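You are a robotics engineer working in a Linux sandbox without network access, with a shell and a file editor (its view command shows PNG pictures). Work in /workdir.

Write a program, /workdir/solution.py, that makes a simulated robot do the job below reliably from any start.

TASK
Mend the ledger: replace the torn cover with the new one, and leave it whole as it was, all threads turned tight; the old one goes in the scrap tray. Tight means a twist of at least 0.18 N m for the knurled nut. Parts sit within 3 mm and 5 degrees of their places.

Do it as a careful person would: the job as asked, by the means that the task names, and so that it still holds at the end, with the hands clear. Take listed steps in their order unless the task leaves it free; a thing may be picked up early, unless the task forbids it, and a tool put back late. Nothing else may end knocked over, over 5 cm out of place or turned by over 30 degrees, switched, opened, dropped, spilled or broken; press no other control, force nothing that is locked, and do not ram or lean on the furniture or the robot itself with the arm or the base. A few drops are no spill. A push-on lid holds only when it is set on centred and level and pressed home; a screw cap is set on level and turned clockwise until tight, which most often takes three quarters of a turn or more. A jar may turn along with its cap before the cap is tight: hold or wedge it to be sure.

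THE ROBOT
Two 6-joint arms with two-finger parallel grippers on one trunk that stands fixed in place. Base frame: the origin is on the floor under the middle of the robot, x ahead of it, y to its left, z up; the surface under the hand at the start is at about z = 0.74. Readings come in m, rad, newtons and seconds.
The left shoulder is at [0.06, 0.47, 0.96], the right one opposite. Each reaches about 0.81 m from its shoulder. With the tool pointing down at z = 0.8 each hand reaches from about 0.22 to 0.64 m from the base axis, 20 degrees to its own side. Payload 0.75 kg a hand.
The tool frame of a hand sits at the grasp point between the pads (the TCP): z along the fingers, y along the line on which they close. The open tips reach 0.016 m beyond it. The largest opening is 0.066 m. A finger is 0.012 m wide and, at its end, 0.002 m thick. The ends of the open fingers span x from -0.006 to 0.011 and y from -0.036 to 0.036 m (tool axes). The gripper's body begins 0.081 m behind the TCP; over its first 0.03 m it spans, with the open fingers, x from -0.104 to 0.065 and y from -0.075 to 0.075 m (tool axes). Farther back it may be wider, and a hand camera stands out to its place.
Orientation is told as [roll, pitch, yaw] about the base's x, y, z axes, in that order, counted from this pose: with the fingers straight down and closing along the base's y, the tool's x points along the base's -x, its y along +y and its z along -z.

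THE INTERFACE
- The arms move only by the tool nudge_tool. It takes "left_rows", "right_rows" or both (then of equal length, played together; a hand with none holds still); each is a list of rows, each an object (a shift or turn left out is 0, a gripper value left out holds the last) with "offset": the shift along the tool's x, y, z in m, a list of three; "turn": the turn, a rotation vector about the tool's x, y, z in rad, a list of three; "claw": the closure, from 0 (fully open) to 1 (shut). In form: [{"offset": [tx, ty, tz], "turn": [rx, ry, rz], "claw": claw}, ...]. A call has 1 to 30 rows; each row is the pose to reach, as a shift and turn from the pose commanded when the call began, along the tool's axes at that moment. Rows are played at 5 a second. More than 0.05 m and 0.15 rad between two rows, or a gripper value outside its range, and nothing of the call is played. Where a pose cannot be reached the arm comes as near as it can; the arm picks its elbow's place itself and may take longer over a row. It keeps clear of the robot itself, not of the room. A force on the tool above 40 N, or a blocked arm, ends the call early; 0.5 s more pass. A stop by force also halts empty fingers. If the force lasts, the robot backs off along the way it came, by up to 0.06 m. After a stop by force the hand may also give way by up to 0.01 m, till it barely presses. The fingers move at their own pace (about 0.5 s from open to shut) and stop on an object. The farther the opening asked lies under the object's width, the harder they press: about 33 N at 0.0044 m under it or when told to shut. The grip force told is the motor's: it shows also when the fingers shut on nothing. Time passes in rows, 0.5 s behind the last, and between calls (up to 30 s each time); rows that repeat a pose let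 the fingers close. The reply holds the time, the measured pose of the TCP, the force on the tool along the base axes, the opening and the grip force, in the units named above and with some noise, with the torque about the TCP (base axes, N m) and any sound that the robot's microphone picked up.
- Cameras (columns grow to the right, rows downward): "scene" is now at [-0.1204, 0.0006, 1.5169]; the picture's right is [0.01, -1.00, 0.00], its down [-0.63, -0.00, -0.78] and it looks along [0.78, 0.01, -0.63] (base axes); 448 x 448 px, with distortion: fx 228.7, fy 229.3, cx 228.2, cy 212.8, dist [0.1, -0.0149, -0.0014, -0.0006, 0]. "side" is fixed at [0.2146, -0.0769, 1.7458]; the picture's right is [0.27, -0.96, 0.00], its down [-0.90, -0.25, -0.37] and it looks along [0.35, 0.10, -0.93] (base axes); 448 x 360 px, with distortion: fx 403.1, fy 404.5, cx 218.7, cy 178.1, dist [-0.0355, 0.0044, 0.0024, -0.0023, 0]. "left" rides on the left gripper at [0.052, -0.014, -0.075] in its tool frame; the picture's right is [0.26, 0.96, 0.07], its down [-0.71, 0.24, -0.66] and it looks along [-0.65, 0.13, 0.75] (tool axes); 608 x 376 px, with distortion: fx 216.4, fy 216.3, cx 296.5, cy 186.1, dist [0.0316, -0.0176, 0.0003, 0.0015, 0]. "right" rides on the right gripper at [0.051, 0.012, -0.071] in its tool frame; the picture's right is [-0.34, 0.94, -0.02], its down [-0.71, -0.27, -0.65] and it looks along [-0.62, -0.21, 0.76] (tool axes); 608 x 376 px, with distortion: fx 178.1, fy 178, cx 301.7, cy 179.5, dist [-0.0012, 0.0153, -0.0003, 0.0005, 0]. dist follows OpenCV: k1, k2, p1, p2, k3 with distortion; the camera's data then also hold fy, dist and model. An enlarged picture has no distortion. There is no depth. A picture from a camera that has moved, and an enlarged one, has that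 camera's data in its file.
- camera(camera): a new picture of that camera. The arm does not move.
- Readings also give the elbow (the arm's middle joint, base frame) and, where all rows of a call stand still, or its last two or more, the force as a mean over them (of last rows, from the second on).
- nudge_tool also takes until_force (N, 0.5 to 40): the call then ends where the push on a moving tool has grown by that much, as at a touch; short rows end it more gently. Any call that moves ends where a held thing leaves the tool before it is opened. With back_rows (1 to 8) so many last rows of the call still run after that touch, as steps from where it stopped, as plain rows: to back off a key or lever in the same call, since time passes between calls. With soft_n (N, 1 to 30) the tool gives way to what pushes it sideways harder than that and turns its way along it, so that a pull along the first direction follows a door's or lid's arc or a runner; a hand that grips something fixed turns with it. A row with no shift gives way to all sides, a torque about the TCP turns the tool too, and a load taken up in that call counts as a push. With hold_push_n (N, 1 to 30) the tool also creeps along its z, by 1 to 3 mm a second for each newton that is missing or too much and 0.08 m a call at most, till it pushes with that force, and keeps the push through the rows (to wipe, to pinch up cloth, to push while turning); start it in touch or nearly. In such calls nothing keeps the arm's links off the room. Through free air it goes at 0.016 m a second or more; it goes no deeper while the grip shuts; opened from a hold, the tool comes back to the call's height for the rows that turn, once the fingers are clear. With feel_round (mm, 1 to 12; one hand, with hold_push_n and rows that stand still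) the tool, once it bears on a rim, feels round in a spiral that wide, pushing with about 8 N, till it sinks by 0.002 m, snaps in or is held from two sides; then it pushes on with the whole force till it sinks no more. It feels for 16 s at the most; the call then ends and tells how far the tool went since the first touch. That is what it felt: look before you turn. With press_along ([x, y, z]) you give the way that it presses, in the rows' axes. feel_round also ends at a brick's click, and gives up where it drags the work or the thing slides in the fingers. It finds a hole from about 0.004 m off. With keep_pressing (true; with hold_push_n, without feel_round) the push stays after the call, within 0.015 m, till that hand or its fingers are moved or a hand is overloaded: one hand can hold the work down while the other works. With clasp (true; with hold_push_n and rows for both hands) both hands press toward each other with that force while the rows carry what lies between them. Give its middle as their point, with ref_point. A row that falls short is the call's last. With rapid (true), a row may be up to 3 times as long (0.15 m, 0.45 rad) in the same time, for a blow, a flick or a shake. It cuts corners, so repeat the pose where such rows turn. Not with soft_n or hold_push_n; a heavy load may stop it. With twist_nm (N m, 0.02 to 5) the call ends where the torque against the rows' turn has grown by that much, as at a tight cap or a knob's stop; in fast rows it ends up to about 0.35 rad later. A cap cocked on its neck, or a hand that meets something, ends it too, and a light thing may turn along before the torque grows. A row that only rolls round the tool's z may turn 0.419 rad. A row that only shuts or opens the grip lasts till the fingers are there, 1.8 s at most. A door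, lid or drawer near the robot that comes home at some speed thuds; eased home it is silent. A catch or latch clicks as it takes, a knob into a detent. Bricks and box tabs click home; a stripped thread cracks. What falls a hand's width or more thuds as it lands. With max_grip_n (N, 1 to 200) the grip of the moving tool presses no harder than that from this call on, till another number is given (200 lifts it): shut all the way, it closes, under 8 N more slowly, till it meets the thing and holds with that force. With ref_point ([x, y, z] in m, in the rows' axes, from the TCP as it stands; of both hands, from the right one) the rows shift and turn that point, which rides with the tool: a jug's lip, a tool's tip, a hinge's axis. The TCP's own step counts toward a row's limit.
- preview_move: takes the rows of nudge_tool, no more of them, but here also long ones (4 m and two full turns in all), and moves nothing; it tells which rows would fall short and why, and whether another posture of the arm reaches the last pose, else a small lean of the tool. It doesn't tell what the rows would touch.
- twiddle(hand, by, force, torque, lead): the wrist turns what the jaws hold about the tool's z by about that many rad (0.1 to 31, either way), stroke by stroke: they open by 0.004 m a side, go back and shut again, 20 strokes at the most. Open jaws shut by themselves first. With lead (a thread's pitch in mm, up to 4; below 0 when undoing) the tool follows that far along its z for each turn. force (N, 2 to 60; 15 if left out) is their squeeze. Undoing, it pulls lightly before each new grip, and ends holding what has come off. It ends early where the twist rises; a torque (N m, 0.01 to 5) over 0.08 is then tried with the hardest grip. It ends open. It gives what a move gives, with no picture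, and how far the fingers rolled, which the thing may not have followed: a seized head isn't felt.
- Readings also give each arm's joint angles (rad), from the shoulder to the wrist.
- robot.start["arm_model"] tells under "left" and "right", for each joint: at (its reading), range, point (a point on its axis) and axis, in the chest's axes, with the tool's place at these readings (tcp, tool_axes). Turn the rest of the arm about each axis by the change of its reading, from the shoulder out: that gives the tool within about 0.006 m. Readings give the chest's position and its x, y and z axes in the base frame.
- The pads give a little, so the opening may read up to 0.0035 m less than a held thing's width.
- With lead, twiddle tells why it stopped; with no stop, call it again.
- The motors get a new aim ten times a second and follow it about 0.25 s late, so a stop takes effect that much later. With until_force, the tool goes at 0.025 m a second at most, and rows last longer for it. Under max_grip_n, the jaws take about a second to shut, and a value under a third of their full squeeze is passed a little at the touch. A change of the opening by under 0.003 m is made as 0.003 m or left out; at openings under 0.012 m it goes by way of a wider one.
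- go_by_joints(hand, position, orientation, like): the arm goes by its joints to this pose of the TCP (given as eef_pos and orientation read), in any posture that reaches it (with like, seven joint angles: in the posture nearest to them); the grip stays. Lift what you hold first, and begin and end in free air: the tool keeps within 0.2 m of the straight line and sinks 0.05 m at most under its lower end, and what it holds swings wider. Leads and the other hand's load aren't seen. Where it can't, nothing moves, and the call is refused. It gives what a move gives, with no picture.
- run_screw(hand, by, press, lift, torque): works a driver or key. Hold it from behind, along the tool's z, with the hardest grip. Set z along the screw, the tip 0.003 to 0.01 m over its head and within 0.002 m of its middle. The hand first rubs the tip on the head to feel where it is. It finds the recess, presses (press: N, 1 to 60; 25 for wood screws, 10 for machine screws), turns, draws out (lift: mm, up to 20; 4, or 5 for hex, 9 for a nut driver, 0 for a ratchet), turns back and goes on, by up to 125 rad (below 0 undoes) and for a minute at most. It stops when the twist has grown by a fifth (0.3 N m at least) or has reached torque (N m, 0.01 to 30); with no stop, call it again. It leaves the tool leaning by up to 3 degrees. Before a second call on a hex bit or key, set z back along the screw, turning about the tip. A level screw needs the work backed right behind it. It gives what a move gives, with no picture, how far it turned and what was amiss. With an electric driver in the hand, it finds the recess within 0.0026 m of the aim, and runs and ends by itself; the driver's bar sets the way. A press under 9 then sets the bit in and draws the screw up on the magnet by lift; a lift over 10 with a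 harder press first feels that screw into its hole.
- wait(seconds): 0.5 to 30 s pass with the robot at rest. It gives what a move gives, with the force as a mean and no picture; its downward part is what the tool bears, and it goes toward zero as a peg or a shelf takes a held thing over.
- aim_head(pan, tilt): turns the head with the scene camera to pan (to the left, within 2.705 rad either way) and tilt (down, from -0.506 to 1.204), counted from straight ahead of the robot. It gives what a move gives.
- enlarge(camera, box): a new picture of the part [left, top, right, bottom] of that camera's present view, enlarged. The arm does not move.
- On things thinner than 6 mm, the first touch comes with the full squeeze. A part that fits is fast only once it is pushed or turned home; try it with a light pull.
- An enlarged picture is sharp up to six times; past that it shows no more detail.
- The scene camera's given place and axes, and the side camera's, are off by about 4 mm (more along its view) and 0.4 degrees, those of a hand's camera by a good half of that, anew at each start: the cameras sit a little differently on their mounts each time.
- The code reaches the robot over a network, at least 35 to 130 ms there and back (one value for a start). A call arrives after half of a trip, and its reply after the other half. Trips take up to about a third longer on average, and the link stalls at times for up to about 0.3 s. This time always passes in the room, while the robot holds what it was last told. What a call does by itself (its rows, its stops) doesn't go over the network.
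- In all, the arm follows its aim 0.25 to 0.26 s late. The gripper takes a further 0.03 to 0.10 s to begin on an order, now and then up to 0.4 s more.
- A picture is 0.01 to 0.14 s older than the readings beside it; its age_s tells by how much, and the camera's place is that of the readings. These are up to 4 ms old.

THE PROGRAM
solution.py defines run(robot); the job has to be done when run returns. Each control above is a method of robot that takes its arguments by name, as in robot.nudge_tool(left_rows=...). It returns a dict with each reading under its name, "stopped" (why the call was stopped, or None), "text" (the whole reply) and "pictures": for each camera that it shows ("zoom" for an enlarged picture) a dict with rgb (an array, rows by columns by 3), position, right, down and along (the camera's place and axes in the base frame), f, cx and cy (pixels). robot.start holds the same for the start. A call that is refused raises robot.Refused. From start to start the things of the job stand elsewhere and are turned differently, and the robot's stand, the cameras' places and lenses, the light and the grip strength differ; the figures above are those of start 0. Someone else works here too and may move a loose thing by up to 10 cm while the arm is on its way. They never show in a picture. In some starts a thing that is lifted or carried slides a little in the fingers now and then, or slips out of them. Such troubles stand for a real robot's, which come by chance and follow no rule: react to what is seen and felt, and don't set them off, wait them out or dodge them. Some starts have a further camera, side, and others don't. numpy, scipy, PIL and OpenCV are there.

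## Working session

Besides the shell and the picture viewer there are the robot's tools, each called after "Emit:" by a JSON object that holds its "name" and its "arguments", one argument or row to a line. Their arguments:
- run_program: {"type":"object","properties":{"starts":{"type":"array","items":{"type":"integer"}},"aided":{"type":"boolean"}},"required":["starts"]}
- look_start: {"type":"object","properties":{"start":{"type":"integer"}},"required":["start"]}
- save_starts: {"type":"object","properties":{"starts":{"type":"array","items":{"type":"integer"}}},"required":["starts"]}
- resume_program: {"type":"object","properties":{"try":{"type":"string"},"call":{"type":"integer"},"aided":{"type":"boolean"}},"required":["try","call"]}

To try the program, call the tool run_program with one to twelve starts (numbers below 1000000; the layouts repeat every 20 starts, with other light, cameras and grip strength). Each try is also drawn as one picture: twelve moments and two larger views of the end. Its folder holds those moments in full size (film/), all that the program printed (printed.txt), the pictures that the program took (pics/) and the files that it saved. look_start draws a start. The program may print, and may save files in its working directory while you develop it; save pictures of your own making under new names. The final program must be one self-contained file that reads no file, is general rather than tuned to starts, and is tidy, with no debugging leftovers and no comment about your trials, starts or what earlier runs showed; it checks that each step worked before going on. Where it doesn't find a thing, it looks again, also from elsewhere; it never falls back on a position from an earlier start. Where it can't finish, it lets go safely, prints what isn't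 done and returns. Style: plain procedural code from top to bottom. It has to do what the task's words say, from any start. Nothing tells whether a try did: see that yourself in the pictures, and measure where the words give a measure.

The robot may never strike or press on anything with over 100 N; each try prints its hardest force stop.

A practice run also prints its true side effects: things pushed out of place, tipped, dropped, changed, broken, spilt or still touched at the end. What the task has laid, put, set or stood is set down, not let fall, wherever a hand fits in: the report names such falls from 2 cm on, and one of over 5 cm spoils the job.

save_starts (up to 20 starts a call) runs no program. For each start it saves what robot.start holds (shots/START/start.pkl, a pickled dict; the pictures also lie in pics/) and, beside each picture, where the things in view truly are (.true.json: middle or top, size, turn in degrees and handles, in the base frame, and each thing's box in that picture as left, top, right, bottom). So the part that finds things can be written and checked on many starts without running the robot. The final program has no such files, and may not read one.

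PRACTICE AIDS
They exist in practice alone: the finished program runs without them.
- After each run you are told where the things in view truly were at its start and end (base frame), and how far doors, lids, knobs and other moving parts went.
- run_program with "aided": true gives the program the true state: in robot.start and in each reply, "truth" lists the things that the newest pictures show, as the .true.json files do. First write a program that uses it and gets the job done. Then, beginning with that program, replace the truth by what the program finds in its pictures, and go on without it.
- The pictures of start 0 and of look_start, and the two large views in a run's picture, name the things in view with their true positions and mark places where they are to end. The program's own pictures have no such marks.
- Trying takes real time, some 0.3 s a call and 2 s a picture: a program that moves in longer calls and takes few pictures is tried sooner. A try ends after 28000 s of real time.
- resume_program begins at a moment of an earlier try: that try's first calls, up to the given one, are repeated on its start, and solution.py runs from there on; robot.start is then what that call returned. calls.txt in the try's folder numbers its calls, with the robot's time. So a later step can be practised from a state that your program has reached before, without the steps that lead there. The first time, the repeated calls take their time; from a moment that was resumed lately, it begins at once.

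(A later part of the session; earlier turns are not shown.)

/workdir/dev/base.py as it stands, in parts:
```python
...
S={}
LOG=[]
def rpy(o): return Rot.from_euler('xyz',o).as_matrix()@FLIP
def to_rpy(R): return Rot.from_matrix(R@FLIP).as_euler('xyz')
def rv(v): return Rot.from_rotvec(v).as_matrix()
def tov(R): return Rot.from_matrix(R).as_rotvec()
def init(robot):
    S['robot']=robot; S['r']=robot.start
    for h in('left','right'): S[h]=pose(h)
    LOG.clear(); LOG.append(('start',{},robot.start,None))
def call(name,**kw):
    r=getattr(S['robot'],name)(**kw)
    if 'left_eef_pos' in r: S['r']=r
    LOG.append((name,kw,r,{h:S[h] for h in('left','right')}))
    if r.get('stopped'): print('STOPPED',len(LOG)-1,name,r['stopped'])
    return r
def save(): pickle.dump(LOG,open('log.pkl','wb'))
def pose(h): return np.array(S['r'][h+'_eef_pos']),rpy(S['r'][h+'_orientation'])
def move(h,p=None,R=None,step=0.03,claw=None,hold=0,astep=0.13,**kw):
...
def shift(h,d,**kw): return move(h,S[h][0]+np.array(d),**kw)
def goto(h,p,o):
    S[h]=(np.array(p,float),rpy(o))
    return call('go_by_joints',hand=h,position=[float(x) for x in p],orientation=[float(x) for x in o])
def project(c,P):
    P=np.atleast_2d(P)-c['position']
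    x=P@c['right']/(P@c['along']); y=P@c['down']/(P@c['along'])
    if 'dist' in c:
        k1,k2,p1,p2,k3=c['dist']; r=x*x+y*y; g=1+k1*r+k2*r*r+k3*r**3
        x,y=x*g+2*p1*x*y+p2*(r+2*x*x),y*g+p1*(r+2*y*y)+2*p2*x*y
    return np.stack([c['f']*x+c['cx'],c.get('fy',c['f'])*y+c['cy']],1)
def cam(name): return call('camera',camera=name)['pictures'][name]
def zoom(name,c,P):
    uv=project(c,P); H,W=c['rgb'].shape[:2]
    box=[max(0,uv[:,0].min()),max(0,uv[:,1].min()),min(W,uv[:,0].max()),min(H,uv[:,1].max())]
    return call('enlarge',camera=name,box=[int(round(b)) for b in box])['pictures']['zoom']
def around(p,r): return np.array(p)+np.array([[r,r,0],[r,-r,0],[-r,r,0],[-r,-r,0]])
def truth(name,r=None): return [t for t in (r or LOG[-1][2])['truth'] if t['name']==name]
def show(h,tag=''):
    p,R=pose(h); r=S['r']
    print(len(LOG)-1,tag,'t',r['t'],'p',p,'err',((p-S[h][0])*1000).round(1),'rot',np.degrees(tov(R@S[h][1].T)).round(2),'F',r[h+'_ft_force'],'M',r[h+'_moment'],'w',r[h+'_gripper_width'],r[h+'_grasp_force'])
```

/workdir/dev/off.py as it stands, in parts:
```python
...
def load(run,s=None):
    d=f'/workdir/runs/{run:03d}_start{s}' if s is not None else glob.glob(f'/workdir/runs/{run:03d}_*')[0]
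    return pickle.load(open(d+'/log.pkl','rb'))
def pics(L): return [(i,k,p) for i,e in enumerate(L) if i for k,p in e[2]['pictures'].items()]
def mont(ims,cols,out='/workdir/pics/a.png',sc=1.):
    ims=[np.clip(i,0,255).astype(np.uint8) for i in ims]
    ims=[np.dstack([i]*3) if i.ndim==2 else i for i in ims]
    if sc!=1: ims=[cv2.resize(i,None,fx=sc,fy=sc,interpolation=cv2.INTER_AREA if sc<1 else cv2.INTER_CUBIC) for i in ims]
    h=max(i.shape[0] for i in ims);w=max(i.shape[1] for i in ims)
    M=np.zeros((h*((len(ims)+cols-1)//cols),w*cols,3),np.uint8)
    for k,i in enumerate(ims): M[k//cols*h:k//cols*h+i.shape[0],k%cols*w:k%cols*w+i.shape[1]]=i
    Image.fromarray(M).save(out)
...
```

```bash
cd /workdir/dev && ls ../runs | tail -1 && cat > t.py <<'EOF'
from off import *
L=load(int(sorted(os.listdir('../runs'))[-1][:3]))
P=pics(L)
mont([p[2]['rgb'] for p in P[1:9]],4)
for i,e in enumerate(L):
    if e[0]=='nudge_tool':
        r=e[2]; p,R=e[3]['right']
        print(i,((p-[.4,-.32,.83])*1000).round(1),((np.array(r['right_eef_pos'])-[.4,-.32,.83])*1000).round(1),(to_rpy(R)*1000).round(),np.array(r['right_orientation'])*1000,r['right_ft_force'])
EOF
python3 t.py | awk 'NR<=48 || NR>60' | tr -s ' '
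```

```text
005_start7
14 [1. 0. 0.] [-4.9 -3.4 -4.9] [0. 0. 0.] [-9. 19. 5.] [-7.1, -3.7, 1.4]
16 [2. 0. 0.] [-4. -3. -5.5] [0. 0. 0.] [-9. 19. 5.] [-8.4, -4.1, 1.3]
18 [3. 0. 0.] [-3.3 -2.6 -4.9] [0. 0. 0.] [-7. 19. 5.] [-7.9, -4.2, 1.4]
20 [4. 0. 0.] [-2.8 -2.4 -5.1] [0. 0. 0.] [-7. 19. 5.] [-8.1, -3.5, 1.1]
22 [5. 0. 0.] [-1.4 -1.7 -5.7] [0. 0. 0.] [-7. 18. 5.] [-8.4, -4.2, 0.4]
24 [4. 0. 0.] [-1.3 -1.6 -5.7] [0. 0. 0.] [-7. 18. 5.] [-2.9, -1.5, -0.2]
26 [3. 0. 0.] [-1.3 -1.6 -5.7] [0. 0. 0.] [-7. 18. 5.] [-0.4, 0.5, 0.0]
28 [2. 0. 0.] [-0.5 -1.3 -5.7] [0. 0. 0.] [-7. 16. 5.] [3.6, 0.4, 1.7]
30 [1. 0. 0.] [-0.5 -1.3 -5.7] [0. 0. 0.] [-7. 16. 5.] [3.7, 1.1, 1.3]
32 [0. 0. 0.] [-2. -2.1 -7. ] [0. 0. 0.] [-7. 18. 5.] [5.7, 1.8, -0.2]
34 [-1. 0. 0.] [-2.4 -2.3 -7.3] [0. 0. 0.] [-7. 19. 5.] [5.1, 2.0, 0.5]
36 [-2. 0. 0.] [-4.2 -3. -8.5] [0. 0. 0.] [-9. 22. 4.] [7.3, 2.2, -2.8]
38 [-3. 0. 0.] [-4.7 -3.3 -8.7] [0. 0. 0.] [-11. 24. 2.] [8.1, 2.7, -3.3]
40 [-2. 0. 0.] [-4.7 -3.3 -8.7] [0. 0. 0.] [-11. 24. 2.] [3.6, 1.1, -3.6]
42 [-1. 0. 0.] [-4.7 -3.3 -8.7] [0. 0. 0.] [-11. 24. 2.] [4.6, 2.0, -3.9]
44 [0. 0. 0.] [-5. -3.5 -8.7] [0. 0. 0.] [-11. 26. 2.] [-0.9, -1.1, -2.5]
46 [0. 1. 0.] [-5.1 -3.5 -8.7] [0. 0. 0.] [-11. 26. 2.] [-1.5, -1.2, -1.9]
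48 [0. 2. 0.] [-5.9 -2.6 -8.9] [0. 0. 0.] [-12. 26. 2.] [-3.8, -3.0, -2.5]
50 [0. 3. 0.] [-6.4 -1.7 -8.7] [0. 0. 0.] [-12. 26. 2.] [-3.5, -1.7, -2.0]
52 [0. 4. 0.] [-6.1 -0.7 -8.2] [0. 0. 0.] [-11. 26. 2.] [-4.5, -3.4, -0.6]
54 [0. 5. 0.] [-6.2 0.5 -8.1] [0. 0. 0.] [-11. 24. 2.] [-5.8, -3.1, -1.2]
56 [0. 4. 0.] [-5.6 0.5 -7.4] [0. 0. 0.] [-11. 23. 2.] [-4.1, -2.6, -0.5]
58 [0. 3. 0.] [-5.6 0.5 -7.4] [0. 0. 0.] [-11. 23. 2.] [-2.6, -1.4, -0.3]
60 [0. 2. 0.] [-5.6 0.5 -7.4] [0. 0. 0.] [-11. 23. 2.] [-1.5, -1.1, -0.5]
62 [0. 1. 0.] [-5.6 0.5 -7.4] [0. 0. 0.] [-11. 23. 2.] [0.0, 2.3, -2.2]
64 [0. 0. 0.] [-4.8 0. -7.8] [0. 0. 0.] [-8. 21. 2.] [2.0, 1.6, -1.1]
66 [ 0. -1. 0.] [-4.3 -0.9 -7.8] [0. 0. 0.] [-8. 21. 2.] [4.3, 2.4, -0.4]
68 [ 0. -2. 0.] [-4.3 -0.9 -7.8] [0. 0. 0.] [-8. 21. 2.] [3.5, 3.0, -0.5]
70 [ 0. -3. 0.] [-3.7 -1.9 -7.6] [0. 0. 0.] [-8. 21. 2.] [4.0, 3.0, -1.5]
72 [ 0. -2. 0.] [-3.7 -1.9 -7.6] [0. 0. 0.] [-8. 21. 2.] [4.0, 1.7, -1.6]
74 [ 0. -1. 0.] [-3.7 -1.9 -7.6] [0. 0. 0.] [-8. 21. 2.] [2.4, 1.5, -2.1]
76 [0. 0. 0.] [-3.9 -1.9 -7.6] [0. 0. 0.] [-8. 21. 2.] [1.9, -0.5, -1.9]
78 [0. 0. 1.] [-4.3 -2.1 -7.7] [0. 0. 0.] [-10. 24. 2.] [2.7, 0.9, -3.0]
80 [0. 0. 2.] [-5.1 -2.4 -7.7] [0. 0. 0.] [-12. 26. 2.] [1.7, -0.1, -3.6]
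82 [0. 0. 3.] [-5.4 -2.6 -7.7] [0. 0. 0.] [-12. 28. 2.] [3.7, 1.2, -4.6]
84 [0. 0. 4.] [-5.8 -2.8 -7.7] [0. 0. 0.] [-14. 31. 2.] [2.4, 1.9, -4.7]
86 [0. 0. 5.] [-5.8 -2.8 -5.9] [0. 0. 0.] [-12. 29. 2.] [4.6, 1.2, -4.6]
88 [0. 0. 4.] [-5.8 -2.8 -5.9] [0. 0. 0.] [-12. 29. 2.] [2.7, 0.7, -2.4]
90 [0. 0. 3.] [-5.3 -2.6 -6. ] [0. 0. 0.] [-12. 27. 2.] [2.3, 0.8, -2.6]
92 [0. 0. 2.] [-4.7 -2.1 -5.9] [0. 0. 0.] [-11. 23. 2.] [5.6, 1.4, -2.9]
94 [0. 0. 1.] [-4.4 -2. -6. ] [0. 0. 0.] [-9. 21. 2.] [2.4, 1.0, -0.2]
96 [0. 0. 0.] [-3.3 -1.6 -6.2] [0. 0. 0.] [-9. 19. 2.] [3.6, 1.6, 0.0]
98 [ 0. 0. -1.] [-2.8 -1.3 -6.2] [0. 0. 0.] [-7. 16. 2.] [3.0, 0.8, 1.1]
100 [ 0. 0. -2.] [-2.6 -1.2 -6.2] [0. 0. 0.] [-5. 14. 2.] [3.1, 0.9, 1.6]
102 [ 0. 0. -3.] [-2.1 -1. -6.5] [0. 0. 0.] [-4. 11. 2.] [2.7, 0.5, 2.4]
104 [ 0. 0. -2.] [-2.1 -1. -6.5] [0. 0. 0.] [-4. 11. 2.] [0.4, 0.6, 0.6]
106 [ 0. 0. -1.] [-2.6 -1.3 -6.4] [0. 0. 0.] [-6. 12. 2.] [2.9, 0.7, -0.4]
108 [0. 0. 0.] [-3.4 -1.5 -6.2] [0. 0. 0.] [-7. 16. 2.] [-0.7, 0.2, 0.3]
134 [0. 0. 0.] [-6.4 -1. -7. ] [0. 8. 0.] [-10. 26. -5.] [-6.2, -1.1, -0.4]
136 [0. 0. 0.] [-6.2 -0.6 -5.3] [ 0. 16. 0.] [-10. 33. 5.] [-7.9, -2.7, 0.4]
138 [0. 0. 0.] [-6.8 -1.2 -5.7] [ 0. 24. 0.] [-12. 42. 2.] [-9.1, -3.1, 1.2]
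140 [0. 0. 0.] [-5.9 -0.3 -5.5] [ 0. 32. 0.] [-12. 49. 2.] [-7.9, -2.0, 0.5]
142 [0. 0. 0.] [-3.2 0.7 -5.5] [ 0. 24. 0.] [-4. 37. 3.] [4.0, 2.3, 0.4]
144 [0. 0. 0.] [-3.1 0.8 -5.5] [ 0. 16. 0.] [-4. 37. 3.] [3.3, 2.6, 0.4]
146 [0. 0. 0.] [-3.6 0.2 -7.8] [0. 8. 0.] [-3. 31. 5.] [4.7, 2.8, -0.8]
148 [0. 0. 0.] [-3.7 -0.4 -9. ] [0. 0. 0.] [-3. 27. 3.] [7.5, 2.8, -1.8]
150 [0. 0. 0.] [-3.3 -2. -9.6] [ 0. -8. -0.] [-8. 17. 5.] [8.4, 3.2, -3.3]
152 [0. 0. 0.] [-2.9 -3.2 -9.6] [ 0. -16. -0.] [-12. 9. 0.] [8.9, 3.1, -4.2]
154 [0. 0. 0.] [-4.1 -2.3 -9.5] [ 0. -8. -0.] [-7. 14. -5.] [6.2, 3.3, -4.3]
156 [0. 0. 0.] [-5.6 -2.7 -9.5] [0. 0. 0.] [-10. 21. -2.] [-0.8, -0.3, -2.9]
158 [0. 0. 0.] [-6.4 -2.9 -9.5] [0. 0. 8.] [-9. 25. 2.] [0.2, 0.2, -2.2]
160 [0. 0. 0.] [-6.2 -3.4 -9.5] [ 0. 0. 16.] [-12. 25. 5.] [-0.6, -0.5, -2.7]
162 [0. 0. 0.] [-6. -2.8 -9.5] [ 0. 0. 24.] [-9. 23. 19.] [2.6, 1.7, -1.7]
164 [0. 0. 0.] [-5.8 -3.3 -9.6] [ 0. 0. 32.] [-11. 21. 23.] [0.0, -0.8, -2.9]
166 [0. 0. 0.] [-5.9 -3.3 -9.6] [ 0. 0. 24.] [-11. 21. 23.] [-2.1, -0.5, -2.4]
168 [0. 0. 0.] [-5.7 -2.8 -8.8] [ 0. 0. 16.] [-10. 26. 21.] [-1.9, -0.7, 0.1]
170 [0. 0. 0.] [-5.5 -2.4 -8.9] [0. 0. 8.] [-9. 25. 19.] [-1.7, -1.0, -1.1]
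172 [0. 0. 0.] [-5.3 -3. -8.9] [0. 0. 0.] [-14. 23. 2.] [0.9, -0.5, -0.9]
174 [0. 0. 0.] [-6. -2.2 -8.6] [ 0. 0. -8.] [-9. 26. -4.] [-2.3, -1.2, -2.2]
176 [0. 0. 0.] [-5.8 -2.6 -8.6] [ 0. 0. -16.] [-10. 24. -11.] [1.0, -0.6, -1.4]
178 [0. 0. 0.] [-5.8 -2.6 -8.6] [ 0. 0. -8.] [-10. 24. -11.] [0.5, -0.5, -3.2]
180 [0. 0. 0.] [-5.5 -3. -8.8] [0. 0. 0.] [-14. 25. -7.] [-0.1, 0.4, -3.0]
```

View /workdir/pics/a.png

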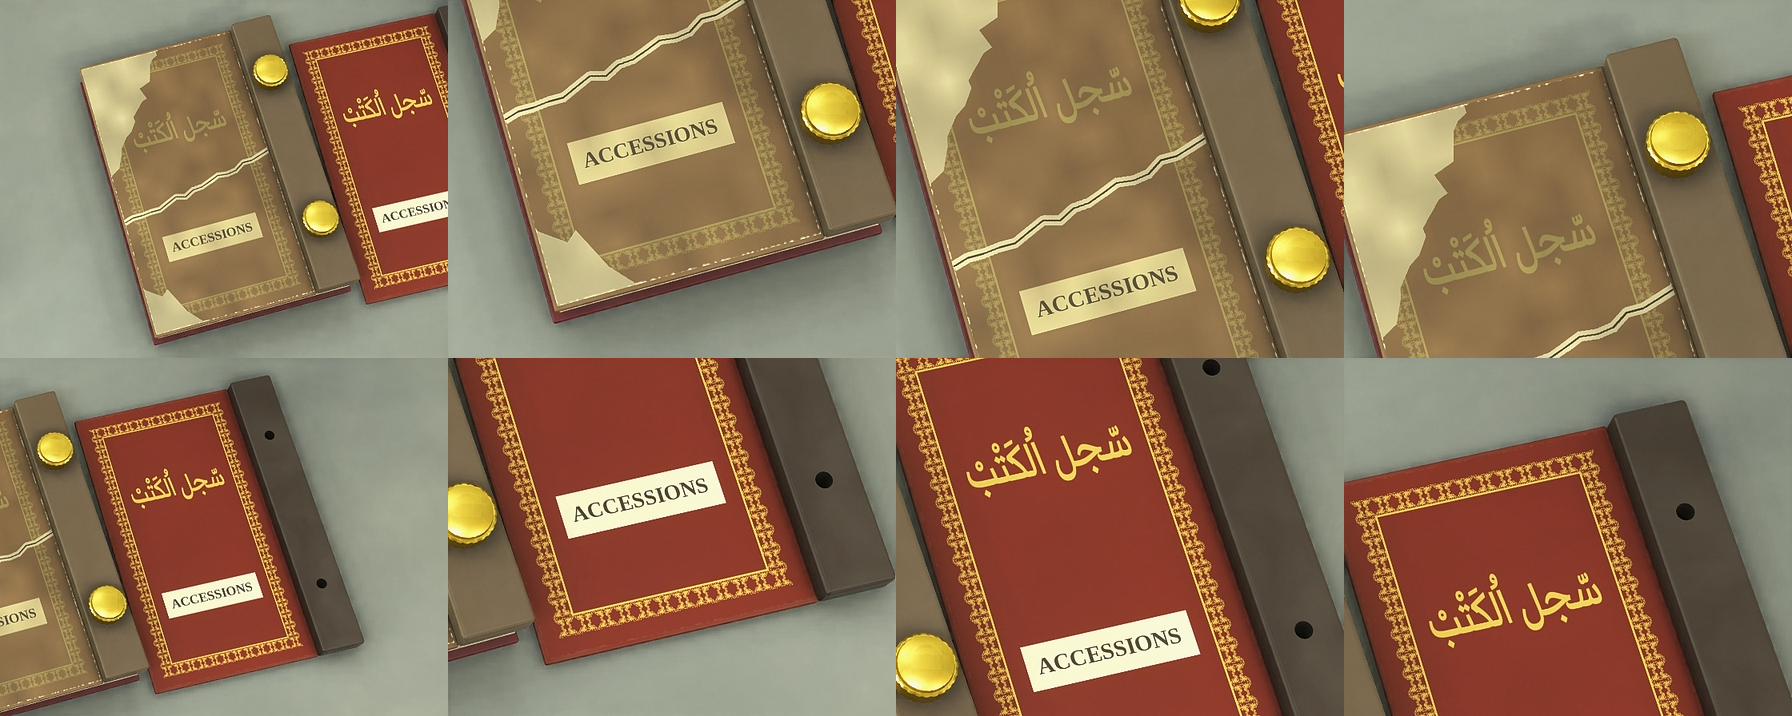

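```bash
cd /workdir/dev && cat > t.py <<'EOF'
from off import *
L=load(5); P=pics(L)
def rect(c,o,yaw,s,z,res=0.0003):
    X,Y=np.meshgrid(np.arange(0.12,-0.12,-res),np.arange(0.15,-0.024,-res),indexing='ij')
    Q=np.stack([X.ravel(),Y.ravel(),np.full(X.size,z)],1)*s@rv([0,0,yaw]).T+o
    uv=project(c,Q).astype(np.float32).reshape(*X.shape,2)
    return cv2.remap(c['rgb'],uv[...,0],uv[...,1],cv2.INTER_CUBIC)
s=0.232/0.225
ims=[]
for ks,cen,yaw in(((1,2,4,3),[0.436,-0.129,0.762],12),((5,6,8,7),[0.456,-0.306,0.730],9)):
  for z in(0.004,0.016):
    y=np.radians(yaw); o=np.array(cen)+rv([0,0,y])@[0,-0.065*s,0]
    im=None
    for k in ks:
        a=rect(P[k][2],o,y,s,z)
        if im is None: im=a
        else: m=cv2.erode((a.sum(2)>0).astype(np.uint8),np.ones((9,9)))>0; im[m]=a[m]
    ims.append(im)
mont(ims,4,sc=0.8)
EOF
python3 t.py
```

```text
(no output)
```

View /workdir/pics/a.png

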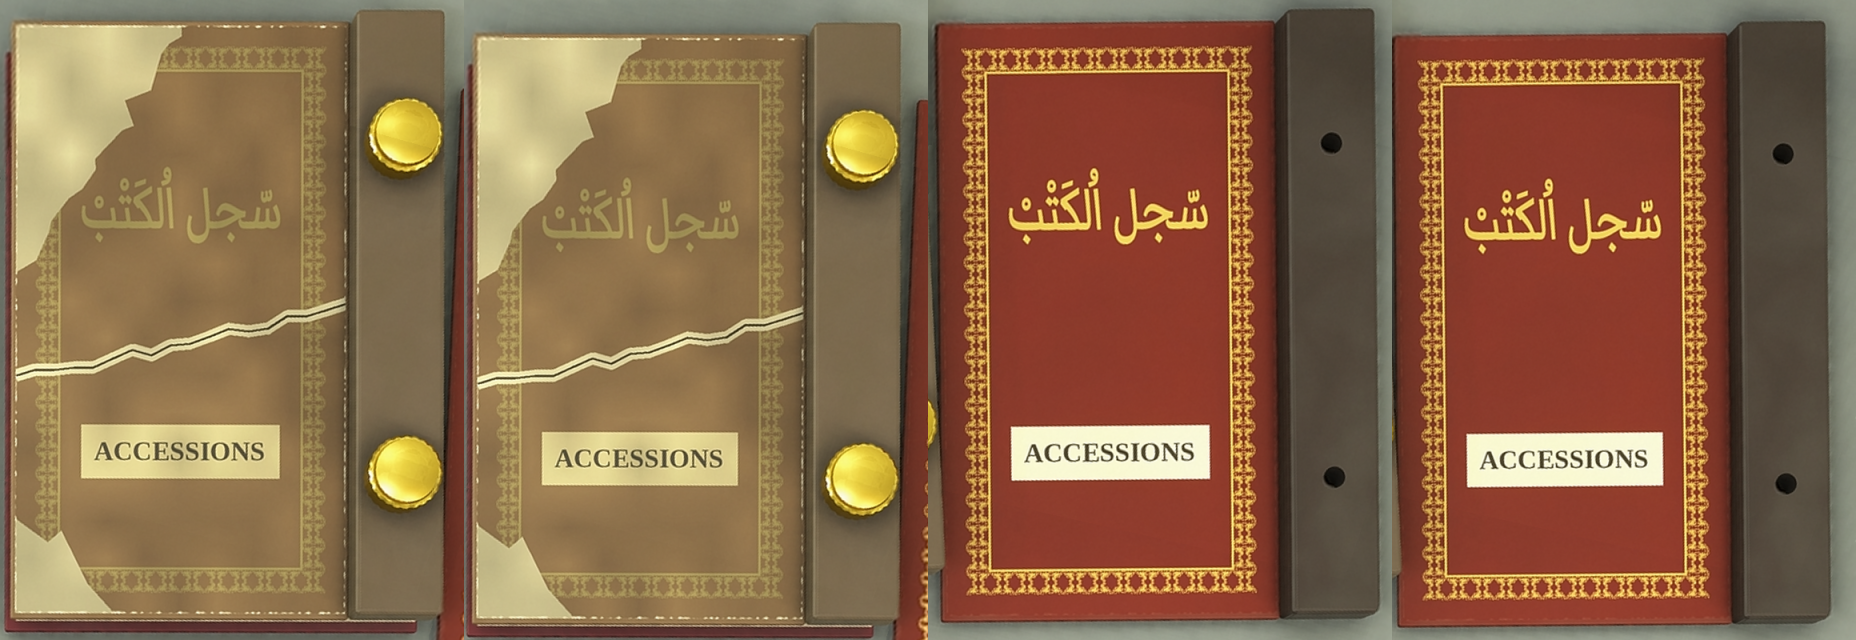

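```bash
cd /workdir/dev && cat >> off.py <<'EOF'
from scipy.optimize import least_squares
def rect(c,o,R,s,z,res=0.0003,x0=-0.12,x1=0.12,y0=-0.024,y1=0.15):
    X,Y=np.meshgrid(np.arange(x1,x0,-res),np.arange(y1,y0,-res),indexing='ij')
    Q=np.stack([X.ravel(),Y.ravel(),np.full(X.size,z)],1)*s@R.T+o
    uv=project(c,Q).astype(np.float32)
    d=Q-c['position']; uv[d@c['along']<0.45*np.linalg.norm(d,axis=1)]=-9
    uv=uv.reshape(*X.shape,2)
    return cv2.remap(c['rgb'],uv[...,0],uv[...,1],cv2.INTER_LINEAR)
def patchfit(c,T,o,R,s,res=0.0005,z=0.004,wins=(40,10,4,3)):
    g=lambda a: cv2.GaussianBlur(a[...,1].astype(np.float32),(0,0),1.0)
    Tg=g(T); m=np.zeros(Tg.shape,np.uint8); m[20:-20,18:262]=1
    pts=cv2.goodFeaturesToTrack(Tg,300,0.01,8,mask=m,blockSize=9)[:,0].astype(int)
    f=lambda u,v: np.stack([0.12-v*res,0.15-u*res,z+0*u],-1)*s
    for w in wins:
        I=np.pad(g(rect(c,o,R,s,z,res)),60); A=[];B=[]
        h=14
        for u,v in pts:
            r=cv2.matchTemplate(I[v+60-h-w:v+61+h+w,u+60-h-w:u+61+h+w],Tg[v-h:v+h+1,u-h:u+h+1],cv2.TM_CCOEFF_NORMED)
            _,mx,_,(a,b)=cv2.minMaxLoc(r)
            if mx<(0.6 if w>5 else 0.8) or min(a,b)==0 or max(a,b)==2*w: continue
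            da=(r[b,a-1]-r[b,a+1])/2/(r[b,a-1]+r[b,a+1]-2*mx-1e-9); db=(r[b-1,a]-r[b+1,a])/2/(r[b-1,a]+r[b+1,a]-2*mx-1e-9)
            A.append((u,v));B.append((u+a+da-w,v+b+db-w))
        A=np.array(A,float);B=np.array(B)
        H,inl=cv2.findHomography(A,B,cv2.RANSAC,2.5 if w>5 else 1.0); inl=inl[:,0]>0
        X=f(*A[inl].T); uv=project(c,f(*B[inl].T)@R.T+o)
        sol=least_squares(lambda x:(project(c,X@(rv(x[3:])@R).T+o+x[:3])-uv).ravel(),np.zeros(6),loss='soft_l1',f_scale=0.3)
        o=o+sol.x[:3];R=rv(sol.x[3:])@R
    return o,R,inl.sum(),sol.fun.std()
EOF
cat > t.py <<'EOF'
from off import *
L=load(5); P=pics(L)
s=0.232/0.225
y=np.radians(9); o=np.array([0.456,-0.306,0.730])+rv([0,0,y])@[0,-0.064*s,0]; R=rv([0,0,y])
# template pose in the side camera's own frame
Rs=rv([0,0,y+0.009]); os_=o+R@[-0.0017*0-0.0012,0.0022,0]
T=rect(P[5][2],os_,Rs,s,0.004,0.0005)
for k in (6,8,7):
    a=rect(P[k][2],os_,Rs,s,0.004,0.0005); m=cv2.erode((a.sum(2)>0).astype(np.uint8),np.ones((9,9)))>0; T[m]=a[m]
pickle.dump(T,open('Tnew.pkl','wb'))
out=[]
oo,RR=o,R
for n,(i,k,c) in enumerate(P[9:]):
    r=L[i-1][2]; p=np.array(r['right_eef_pos'])
    if L[i-1][0]=='go_by_joints': oo,RR=o,R
    try: oo,RR,ni,e=patchfit(c,T,oo,RR,s,wins=(40,10,4,3) if L[i-1][0]=='go_by_joints' else (8,3))
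    except Exception as ex: print(i,'fail'); continue
    D=R@RR.T; pt=D@(p-oo)+o
    out.append((i,r,pt,D,ni))
    if n%2==0 or n>84: print(i,(p*1000).round(1),((pt-p)*1000).round(1),np.degrees(tov(D)).round(2),ni,round(e,2),np.array(r['right_joint angles']).round(2) if n>84 else '')
pickle.dump(out,open('true5.pkl','wb'))
mont([P[k][2]['rgb'] for k in (9,94,96,98,99,102)],3)
EOF
python3 t.py | tr -s ' '
```

```text
13 [ 395. -323.3 825.5] [ 4.1 -2.9 -0.9] [-2. 1.43 3.34] 162 0.12 
17 [ 396. -323. 824.5] [ 3.9 -2.8 -1.3] [-1.99 1.38 3.34] 156 0.13 
21 [ 397.2 -322.4 824.9] [ 3.8 -2.9 -1.1] [-1.97 1.4 3.35] 162 0.11 
25 [ 398.7 -321.6 824.3] [ 3.8 -2.8 -0.9] [-1.98 1.42 3.32] 161 0.12 
29 [ 399.5 -321.3 824.3] [ 3.7 -2.6 -1.1] [-2.06 1.39 3.31] 157 0.12 
33 [ 398. -322.1 823. ] [ 3.9 -2.8 -0.9] [-2.01 1.4 3.32] 160 0.11 
37 [ 395.8 -323. 821.5] [ 3.9 -2.8 -1. ] [-1.96 1.43 3.34] 165 0.12 
41 [ 395.3 -323.3 821.3] [ 4. -2.7 -1. ] [-1.97 1.43 3.34] 164 0.12 
45 [ 395. -323.5 821.3] [ 4. -2.6 -1. ] [-2. 1.42 3.34] 163 0.12 
49 [ 394.1 -322.6 821.1] [ 3.9 -2.7 -1.1] [-1.96 1.43 3.34] 162 0.11 
53 [ 393.9 -320.7 821.8] [ 3.9 -3. -1. ] [-2. 1.38 3.33] 167 0.11 
57 [ 394.4 -319.5 822.6] [ 3.7 -2.8 -1.1] [-1.98 1.39 3.36] 165 0.11 
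61 [ 394.4 -319.5 822.6] [ 3.7 -2.8 -1.1] [-1.98 1.39 3.36] 164 0.11 
65 [ 395.2 -320. 822.2] [ 3.9 -2.7 -0.9] [-2. 1.41 3.34] 165 0.11 
69 [ 395.7 -320.9 822.2] [ 3.7 -2.7 -0.8] [-1.97 1.38 3.32] 165 0.11 
73 [ 396.3 -321.9 822.4] [ 3.8 -2.8 -1. ] [-1.98 1.4 3.35] 165 0.11 
77 [ 396.1 -321.9 822.4] [ 3.9 -2.8 -1.1] [-1.98 1.41 3.35] 162 0.11 
81 [ 394.9 -322.4 822.3] [ 4. -2.8 -1. ] [-1.97 1.43 3.34] 167 0.12 
85 [ 394.2 -322.8 822.3] [ 3.9 -2.7 -1. ] [-1.98 1.4 3.33] 164 0.12 
89 [ 394.2 -322.8 824.1] [ 3.9 -2.7 -0.9] [-1.98 1.41 3.31] 164 0.11 
93 [ 395.3 -322.1 824.1] [ 3.9 -2.7 -0.9] [-1.98 1.4 3.34] 164 0.11 
97 [ 396.7 -321.6 823.8] [ 3.7 -2.7 -0.8] [-1.98 1.4 3.34] 166 0.11 
101 [ 397.4 -321.2 823.8] [ 3.8 -2.6 -1.2] [-1.96 1.4 3.32] 163 0.1 
105 [ 397.9 -321. 823.5] [ 3.9 -2.8 -1. ] [-2.01 1.37 3.34] 162 0.12 
109 [ 396.6 -321.5 823.8] [ 3.8 -2.9 -0.8] [-2.02 1.4 3.34] 160 0.11 
113 [ 397. -320.3 823.1] [ 3.9 -2.5 -1.2] [-2. 1.37 3.35] 164 0.12 
117 [ 397.6 -320.4 822.5] [ 3.8 -2.6 -1. ] [-1.93 1.36 3.37] 167 0.11 
121 [ 396.3 -323.4 822.1] [ 3.7 -2.7 -1.1] [-1.9 1.42 3.38] 165 0.11 
125 [ 394.6 -324.7 822.1] [ 4. -2.8 -1.1] [-1.96 1.41 3.35] 158 0.13 
129 [ 393.8 -323.6 822. ] [ 4.1 -3. -0.9] [-1.98 1.41 3.32] 165 0.12 
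133 [ 393.3 -322.4 822.7] [ 3.9 -2.9 -1.1] [-1.97 1.44 3.34] 161 0.12 
137 [ 393.8 -320.6 824.7] [ 3.6 -2.7 -1. ] [-1.97 1.43 3.32] 165 0.1 
141 [ 394.1 -320.3 824.5] [ 4. -2.7 -0.8] [-1.95 1.41 3.32] 171 0.11 
145 [ 396.9 -319.2 824.5] [ 3.8 -2.8 -0.8] [-1.94 1.41 3.33] 164 0.12 
149 [ 396.3 -320.4 821. ] [ 3.9 -2.6 -1. ] [-1.95 1.4 3.35] 163 0.12 
153 [ 397.1 -323.2 820.4] [ 3.9 -2.9 -1.1] [-2.03 1.42 3.36] 156 0.11 
157 [ 394.4 -322.7 820.5] [ 4.1 -2.7 -0.8] [-1.93 1.4 3.36] 162 0.11 
161 [ 393.8 -323.4 820.5] [ 4. -2.6 -0.9] [-1.98 1.42 3.36] 159 0.11 
165 [ 394.2 -323.3 820.4] [ 3.9 -3.1 -1.1] [-1.98 1.42 3.35] 166 0.1 
169 [ 394.3 -322.8 821.2] [ 3.9 -2.6 -1. ] [-1.99 1.45 3.34] 165 0.11 
173 [ 394.7 -323. 821.1] [ 3.8 -2.8 -0.9] [-2. 1.44 3.34] 166 0.12 
177 [ 394.2 -322.6 821.4] [ 3.9 -2.8 -0.7] [-1.99 1.43 3.33] 160 0.12 
181 [ 394.5 -323. 821.2] [ 3.9 -2.8 -0.7] [-1.98 1.43 3.34] 161 0.12 
183 [ 398.9 -320.8 798.6] [ 3.5 -2.7 -1. ] [-1.94 1.4 3.42] 160 0.11 [ 0.42 0.38 0. 2.01 -0. 0.76 0.42]
185 [ 394.3 -323.9 886.3] [ 4.9 -2.8 -1.4] [-2.07 1.45 3.09] 151 0.11 [ 0.41 0.2 0. 1.92 -0. 1.06 0.42]
187 [ 442.3 -379.8 843.8] [ 1.4 -1.3 -1.1] [-1.78 1.6 3.27] 160 0.12 [ 0.23 0.34 0. 1.87 -0. 0.95 -0.96]
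189 [ 446. -244.8 852.6] [ 5. -4.7 -1.5] [-2.54 0.81 3.05] 174 0.12 [0.53 0.48 0. 1.61 0. 1.08 1.72]
191 [ 542.7 -329.1 840.6] [ 0.8 -3.8 -0.3] [-1.98 1.14 2.78] 132 0.1 [ 0.29 0.67 0. 1.31 -0. 1.19 -2.31]
193 [ 359.8 -302.6 849.6] [ 4.6 -3.2 -0.3] [-1.12 1.45 3.17] 226 0.1 [0.42 0.42 0. 1.79 0.16 1.33 0.35]
195 [ 357.3 -300.8 851.8] [ 2.1 -0.5 -2.4] [-1.42 0.91 3.78] 177 0.11 [0.36 0.15 0. 2.17 0.4 0.78 0.08]
197 [ 355.4 -303.6 854.4] [ 7.3 -3.9 0.9] [-2.57 1.38 2.76] 137 0.12 [ 0.65 0.28 0. 1.96 -0.26 1.12 0.79]
199 [ 355.6 -136.1 852.5] [ 8.3 -5. -2.4] [-2.71 0.26 2.99] 68 0.1 [ 0.85 0.47 0. 1.61 -0. 1.08 0.84]
201 [ 328.1 -419.1 854.9] [ 2.2 -0.5 -1.3] [-1.53 1.77 3.39] 60 0.11 [ 0.19 -0. 0. 2.33 -0. 0.84 -0.31]
203 [ 595.8 -333.5 859.7] [ 1. -4.2 -0.6] [-1.99 1.24 2.52] 119 0.11 [ 0.25 0.84 0. 0.92 -0. 1.4 -2.54]
```

View /workdir/pics/a.png

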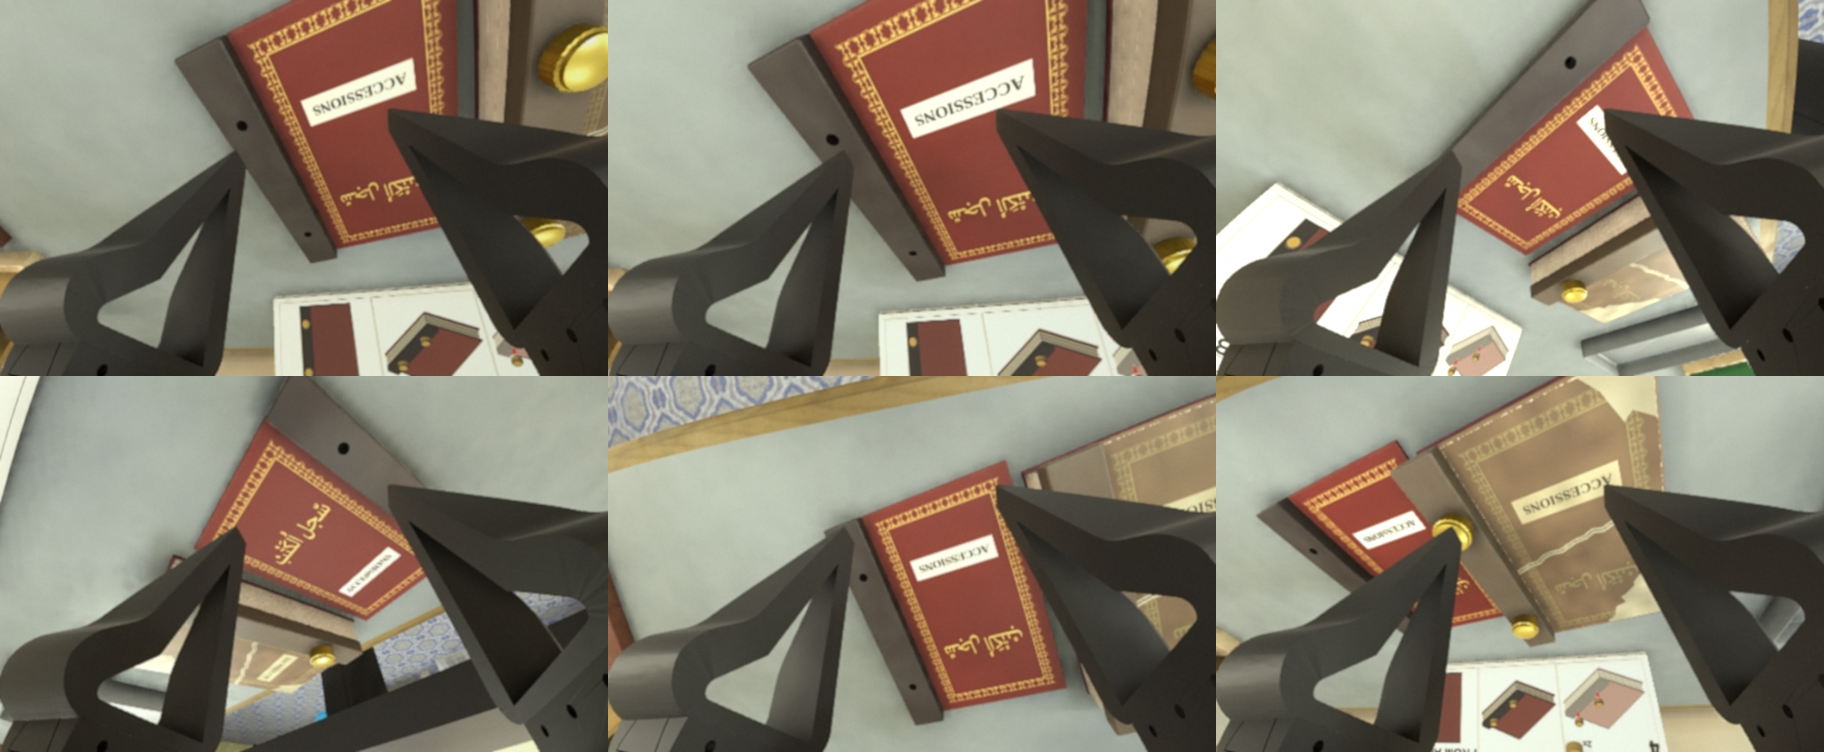

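```bash
cd /workdir/dev && cat >> base.py <<'EOF'
def fk(m,q):
    R=np.eye(3); t=np.zeros(3); ax=[];pt=[]
    for a,p,d in zip(m['axis'],m['point'],np.array(q)-m['at']):
        a=np.array(a);p=np.array(p); ax.append(R@a); pt.append(R@p+t+[0,0,0.96])
        G=rv(a*d); t=t+R@(p-G@p); R=R@G
    return R@m['tcp']+t+[0,0,0.96], R@np.array(m['tool_axes']).T, np.array(ax),np.array(pt)
def jac(m,q):
    p,R,ax,pt=fk(m,q)
    return np.vstack([np.cross(ax,p-pt).T,ax.T])
EOF
cat > t.py <<'EOF'
from off import *
L=load(5); m=L[0][2]['arm_model']['right']
out=pickle.load(open('true5.pkl','rb')); out=out[:1]+out[-11:]
for i,r,pt,D,n in out[:12:3]:
    p,R,_,_=fk(m,r['right_joint angles']); print((p-r['right_eef_pos'])*1000,np.degrees(tov(R@rpy(r['right_orientation']).T)))
def res(x,sag):
    o=[]
    for i,r,pt,D,n in out:
        q=np.array(r['right_joint angles']); p=np.array(r['right_eef_pos']); R=rpy(r['right_orientation'])
        p0,R0,ax,pp=fk(m,q); dq=x[:7].copy()
        if sag:
            lev=np.array([np.cross(ax[j],(pp[5]*0.6+0.4*p0)-pp[j])[2] for j in range(7)])
            dq[[1,3,5]]+=-x[19:22]*lev[[1,3,5]]
        p1,R1,_,_=fk(m,q+dq)
        Dm=R1@R0.T; pm=p+p1-p0+Dm@R@x[7:10]; Dm=Dm@R@rv(x[10:13])@R.T
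        W=rv(x[16:19]); pm=W@(pm-[.45,-.3,.74])+[.45,-.3,.74]+x[13:16]; Dm=W@Dm
        o+=list((pm-pt)*1000)+list(np.degrees(tov(Dm@D.T))*3)
    return np.r_[o,x[:7]/0.05*.2,x[7:10]/0.003*.2,x[10:13]/0.005*.2,x[13:16]/0.002*.2,x[16:19]/0.005*.2,x[19:]/0.05*.2]
for sag in(0,1):
    s=least_squares(res,np.zeros(22),args=(sag,)); print(np.abs(s.fun[:72].reshape(-1,6)).max(0),s.fun[:72].reshape(-1,6).std(0)); print(np.degrees(s.x[:7]),s.x[7:])
EOF
python3 t.py
```

```text
[ 0.0306  0.0058 -0.1426] [-0.0014  0.0259 -0.014 ]
[ 0.126  -0.4104 -0.0466] [ 0.0248  0.0501 -0.0551]
[-0.5216  0.2319  0.4526] [-0.0519 -0.0393  0.1101]
[-0.223  -0.3988 -0.0549] [-0.0891  0.0308 -0.0324]
[0.6313 0.6646 0.4686 0.9577 0.5169 0.3177] [0.2649 0.2573 0.2327 0.3266 0.2559 0.146 ]
[-0.0547  0.4343 -0.      0.1722 -1.5354  1.7698 -2.3261] [-0.0012  0.0008 -0.0006  0.0002  0.0024 -0.0002  0.0095  0.0038  0.0019 -0.0009 -0.0094  0.0005  0.      0.      0.    ]
[0.504  0.645  0.3912 0.8681 0.4488 0.3124] [0.2256 0.2838 0.2361 0.2867 0.2294 0.1371]
[-0.0575  1.0096  0.     -0.0119 -1.5539  1.599  -2.3325] [-0.0012  0.0007 -0.0003  0.0001  0.0017 -0.0003  0.0089  0.0038  0.0037 -0.0007 -0.0091  0.0001 -0.0137  0.0081 -0.0121]
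```

```bash
cd /workdir && cat >> dev/base.py <<'EOF'
DQ={'right':np.zeros(7),'left':np.zeros(7)}
def real(h):
    m=S['model'][h]; q=np.array(S['r'][h+'_joint angles']); p,R=pose(h)
    p0,R0,_,_=fk(m,q); p1,R1,_,_=fk(m,q+DQ[h])
    return p+p1-p0,R1@R0.T@R
def servo(h,p,R,n=6,tol=0.0008,**kw):
    for i in range(n):
        a,A=real(h); e=np.array(p)-a; w=tov(R@A.T)
        if np.linalg.norm(e)<tol and np.linalg.norm(w)<0.012: break
        g=1 if i<2 else 0.7
        move(h,S[h][0]+g*e,rv(g*w)@S[h][1],**kw)
    a,A=real(h); print(len(LOG)-1,'servo',i,((np.array(p)-a)*1000).round(1),np.degrees(tov(R@A.T)).round(1))
def tshow(names,c='side'):
    cam(c)
    for n in names:
        for t in truth(n): print('   ',n,t.get('centre'),t['yaw'],t.get('tilt'),t.get('foot_top_z'))
def extra(r): print('   ',{k:v for k,v in r.items() if not k.startswith(('left_','right_','chest','head')) and k not in('text','pictures','truth')})
EOF
cat > dev/e3.py <<'EOF'
def run(robot):
    init(robot); S['model']=robot.start['arm_model']
    DQ['right']=np.radians([-0.05,0.43,0,0.17,-1.54,1.77,-2.33])
    goto('left',[0.28,0.52,1.04],[0,0,0])
    h='right'; R=rpy([0,0,0.21]); N=['knurled nut','torn cover']
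    goto(h,[0.387,-0.206,0.86],[0,0,0.21])
    servo(h,[0.387,-0.206,0.83],R,claw=0.35); cam(h)
    servo(h,[0.387,-0.206,0.799],R); cam(h)
    for k in range(6):
        r=call('twiddle',hand=h,by=-6.28,lead=-1.0); extra(r); show(h); print(real(h)[0],to_rpy(real(h)[1])); tshow(N); cam(h)
        if r[h+'_grasp_force']>3: break
    S[h]=pose(h)
    shift(h,[0,0,0.04],step=0.01); show(h); tshow(N); c=cam(h)
    zoom(h,c,around(pose(h)[0]-[0,0,0.035],0.04))
    shift(h,[0,-0.08,0.04]);
    c=cam('scene'); zoom('scene',c,around([0.387,-0.206,0.79],0.08))
    save()
EOF
cat dev/base.py dev/e3.py > solution.py
```

```text
(no output)
```

Emit:
{"name": "run_program", "arguments": {
  "starts": [7],
  "aided": true
}}

```text
start 7: the program ran to its end; ended at 426 s after 41 calls; force stops 0; side effects: ar torn is still touched; picture: runs/006_start7/film.png
truly, at the start (base frame, m): back board middle [0.436, -0.129, 0.759], turned -78.0 degrees; page section middle [0.437, -0.131, 0.739], turned -78.0 degrees; page section middle [0.437, -0.131, 0.748], turned -78.0 degrees; page section middle [0.437, -0.131, 0.757], turned -78.0 degrees; new cover middle [0.456, -0.306, 0.738], turned -81.0 degrees; knurled nut middle [0.387, -0.206, 0.787], turned -146.0 degrees; knurled nut middle [0.512, -0.179, 0.786], turned 20.0 degrees; torn cover middle [0.436, -0.129, 0.77], turned -78.0 degrees; scrap tray top [0.489, 0.216, 0.734], turned -89.0 degrees; scrap tray middle [0.489, 0.216, 0.746], turned -89.0 degrees; guide card middle [0.414, 0.466, 0.786], turned -93.0 degrees
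truly, at the end (base frame, m): back board middle [0.401, -0.118, 0.768], turned -60.0 degrees; page section middle [0.403, -0.122, 0.748], turned -60.0 degrees; page section middle [0.403, -0.121, 0.757], turned -60.0 degrees; page section middle [0.402, -0.119, 0.767], turned -61.0 degrees; new cover middle [0.456, -0.306, 0.738], turned -81.0 degrees; knurled nut middle [0.376, -0.203, 0.804], turned 51.0 degrees; knurled nut middle [0.487, -0.14, 0.802], turned 38.0 degrees; torn cover middle [0.4, -0.117, 0.78], turned -59.0 degrees; scrap tray top [0.489, 0.216, 0.734], turned -89.0 degrees; guide card middle [0.419, 0.542, 0.786], turned -93.0 degrees; guide card middle [0.416, 0.504, 0.786], turned -93.0 degrees; guide card middle [0.414, 0.466, 0.786], turned -93.0 degrees; guide card middle [0.421, 0.579, 0.786], turned -93.0 degrees; guide card middle [0.423, 0.617, 0.786], turned -93.0 degrees; guide card middle [0.426, 0.655, 0.786], turned -93.0 degrees; guide stand middle [0.421, 0.579, 0.744], turned -93.0 degrees
3.4] M [-0.03, 0.1, -0.14] w 0.0653 0.0
[ 0.3848 -0.209   0.7812] [ 0.0411 -0.0257 -2.4579]
    knurled nut [0.386, -0.203, 0.787] 33.0 0 [0.78, 0.795]
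    knurled nut [0.511, -0.177, 0.786] 20.0 0 [0.779, 0.794]
    torn cover [0.434, -0.126, 0.77] -78.0 0 [0.762, 0.779]
    {'stopped': None, 't': 232.2, 'fingers rolled': -0.035, 'strokes': 3}
23  t 232.2 p [ 0.3872 -0.1957  0.7856] err [ -6.7   0.3 -24.1] rot [   2.98    1.19 -150.62] F [3.7, 2.6, -0.3] M [0.01, 0.12, -0.18] w 0.066 0.0
[ 0.3839 -0.2048  0.7821] [ 0.0669 -0.0429 -2.4273]
    knurled nut [0.385, -0.199, 0.787] 34.0 0 [0.78, 0.795]
    knurled nut [0.51, -0.172, 0.786] 20.0 0 [0.779, 0.794]
    torn cover [0.433, -0.122, 0.77] -77.0 0 [0.762, 0.779]
    {'stopped': None, 't': 293.4, 'fingers rolled': -0.017, 'strokes': 2}
26  t 293.4 p [ 0.3884 -0.1941  0.786 ] err [ -5.5   1.9 -23.7] rot [   2.67   -0.26 -149.17] F [2.3, -0.1, 3.9] M [0.01, 0.16, -0.18] w 0.066 0.0
[ 0.3853 -0.2033  0.7827] [ 0.0824 -0.0548 -2.4032]
    knurled nut [0.384, -0.197, 0.787] 34.0 0 [0.78, 0.795]
    knurled nut [0.509, -0.17, 0.786] 20.0 0 [0.779, 0.794]
    torn cover [0.431, -0.119, 0.77] -78.0 0 [0.762, 0.779]
    {'stopped': None, 't': 365.1, 'fingers rolled': -0.035, 'strokes': 3}
29  t 365.1 p [ 0.3899 -0.1908  0.7864] err [ -4.    5.2 -23.3] rot [   1.91   -1.74 -147.64] F [0.3, -1.2, 3.7] M [0.07, -0.09, -0.06] w 0.0656 0.1
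[ 0.3871 -0.2001  0.7832] [ 0.0955 -0.0727 -2.3783]
    knurled nut [0.384, -0.195, 0.787] 34.0 0 [0.78, 0.795]
    knurled nut [0.508, -0.167, 0.786] 21.0 0 [0.779, 0.794]
    torn cover [0.431, -0.117, 0.77] -77.0 0 [0.762, 0.779]
STOPPED 32 twiddle the arm has no room for the strokes
    {'stopped': 'the arm has no room for the strokes', 't': 422.9, 'fingers rolled': -0.052, 'strokes': 3}
32  t 422.9 p [ 0.386  -0.1855  0.7872] err [ -7.9  10.5 -22.5] rot [  -0.09   -4.59 -145.84] F [1.3, 0.7, 1.2] M [0.24, 0.06, -0.38] w 0.049 15.3
[ 0.3836 -0.195   0.7844] [ 0.1176 -0.1135 -2.3512]
    knurled nut [0.382, -0.192, 0.787] 34.0 0 [0.78, 0.795]
    knurled nut [0.507, -0.165, 0.786] 20.0 0 [0.779, 0.794]
    torn cover [0.43, -0.115, 0.77] -77.0 0 [0.762, 0.779]
35  t 424.6 p [ 0.3803 -0.1942  0.8081] err [ -5.7  -8.7 -19.1] rot [-2.04  1.4  -0.29] F [2.4, 1.7, -15.9] M [0.12, -0.25, -0.22] w 0.0377 29.6
    knurled nut [0.376, -0.203, 0.803] 51.0 6 [0.794, 0.813]
    knurled nut [0.487, -0.14, 0.802] 38.0 6 [0.793, 0.812]
    torn cover [0.4, -0.117, 0.78] -59.0 6 [0.762, 0.798]
```

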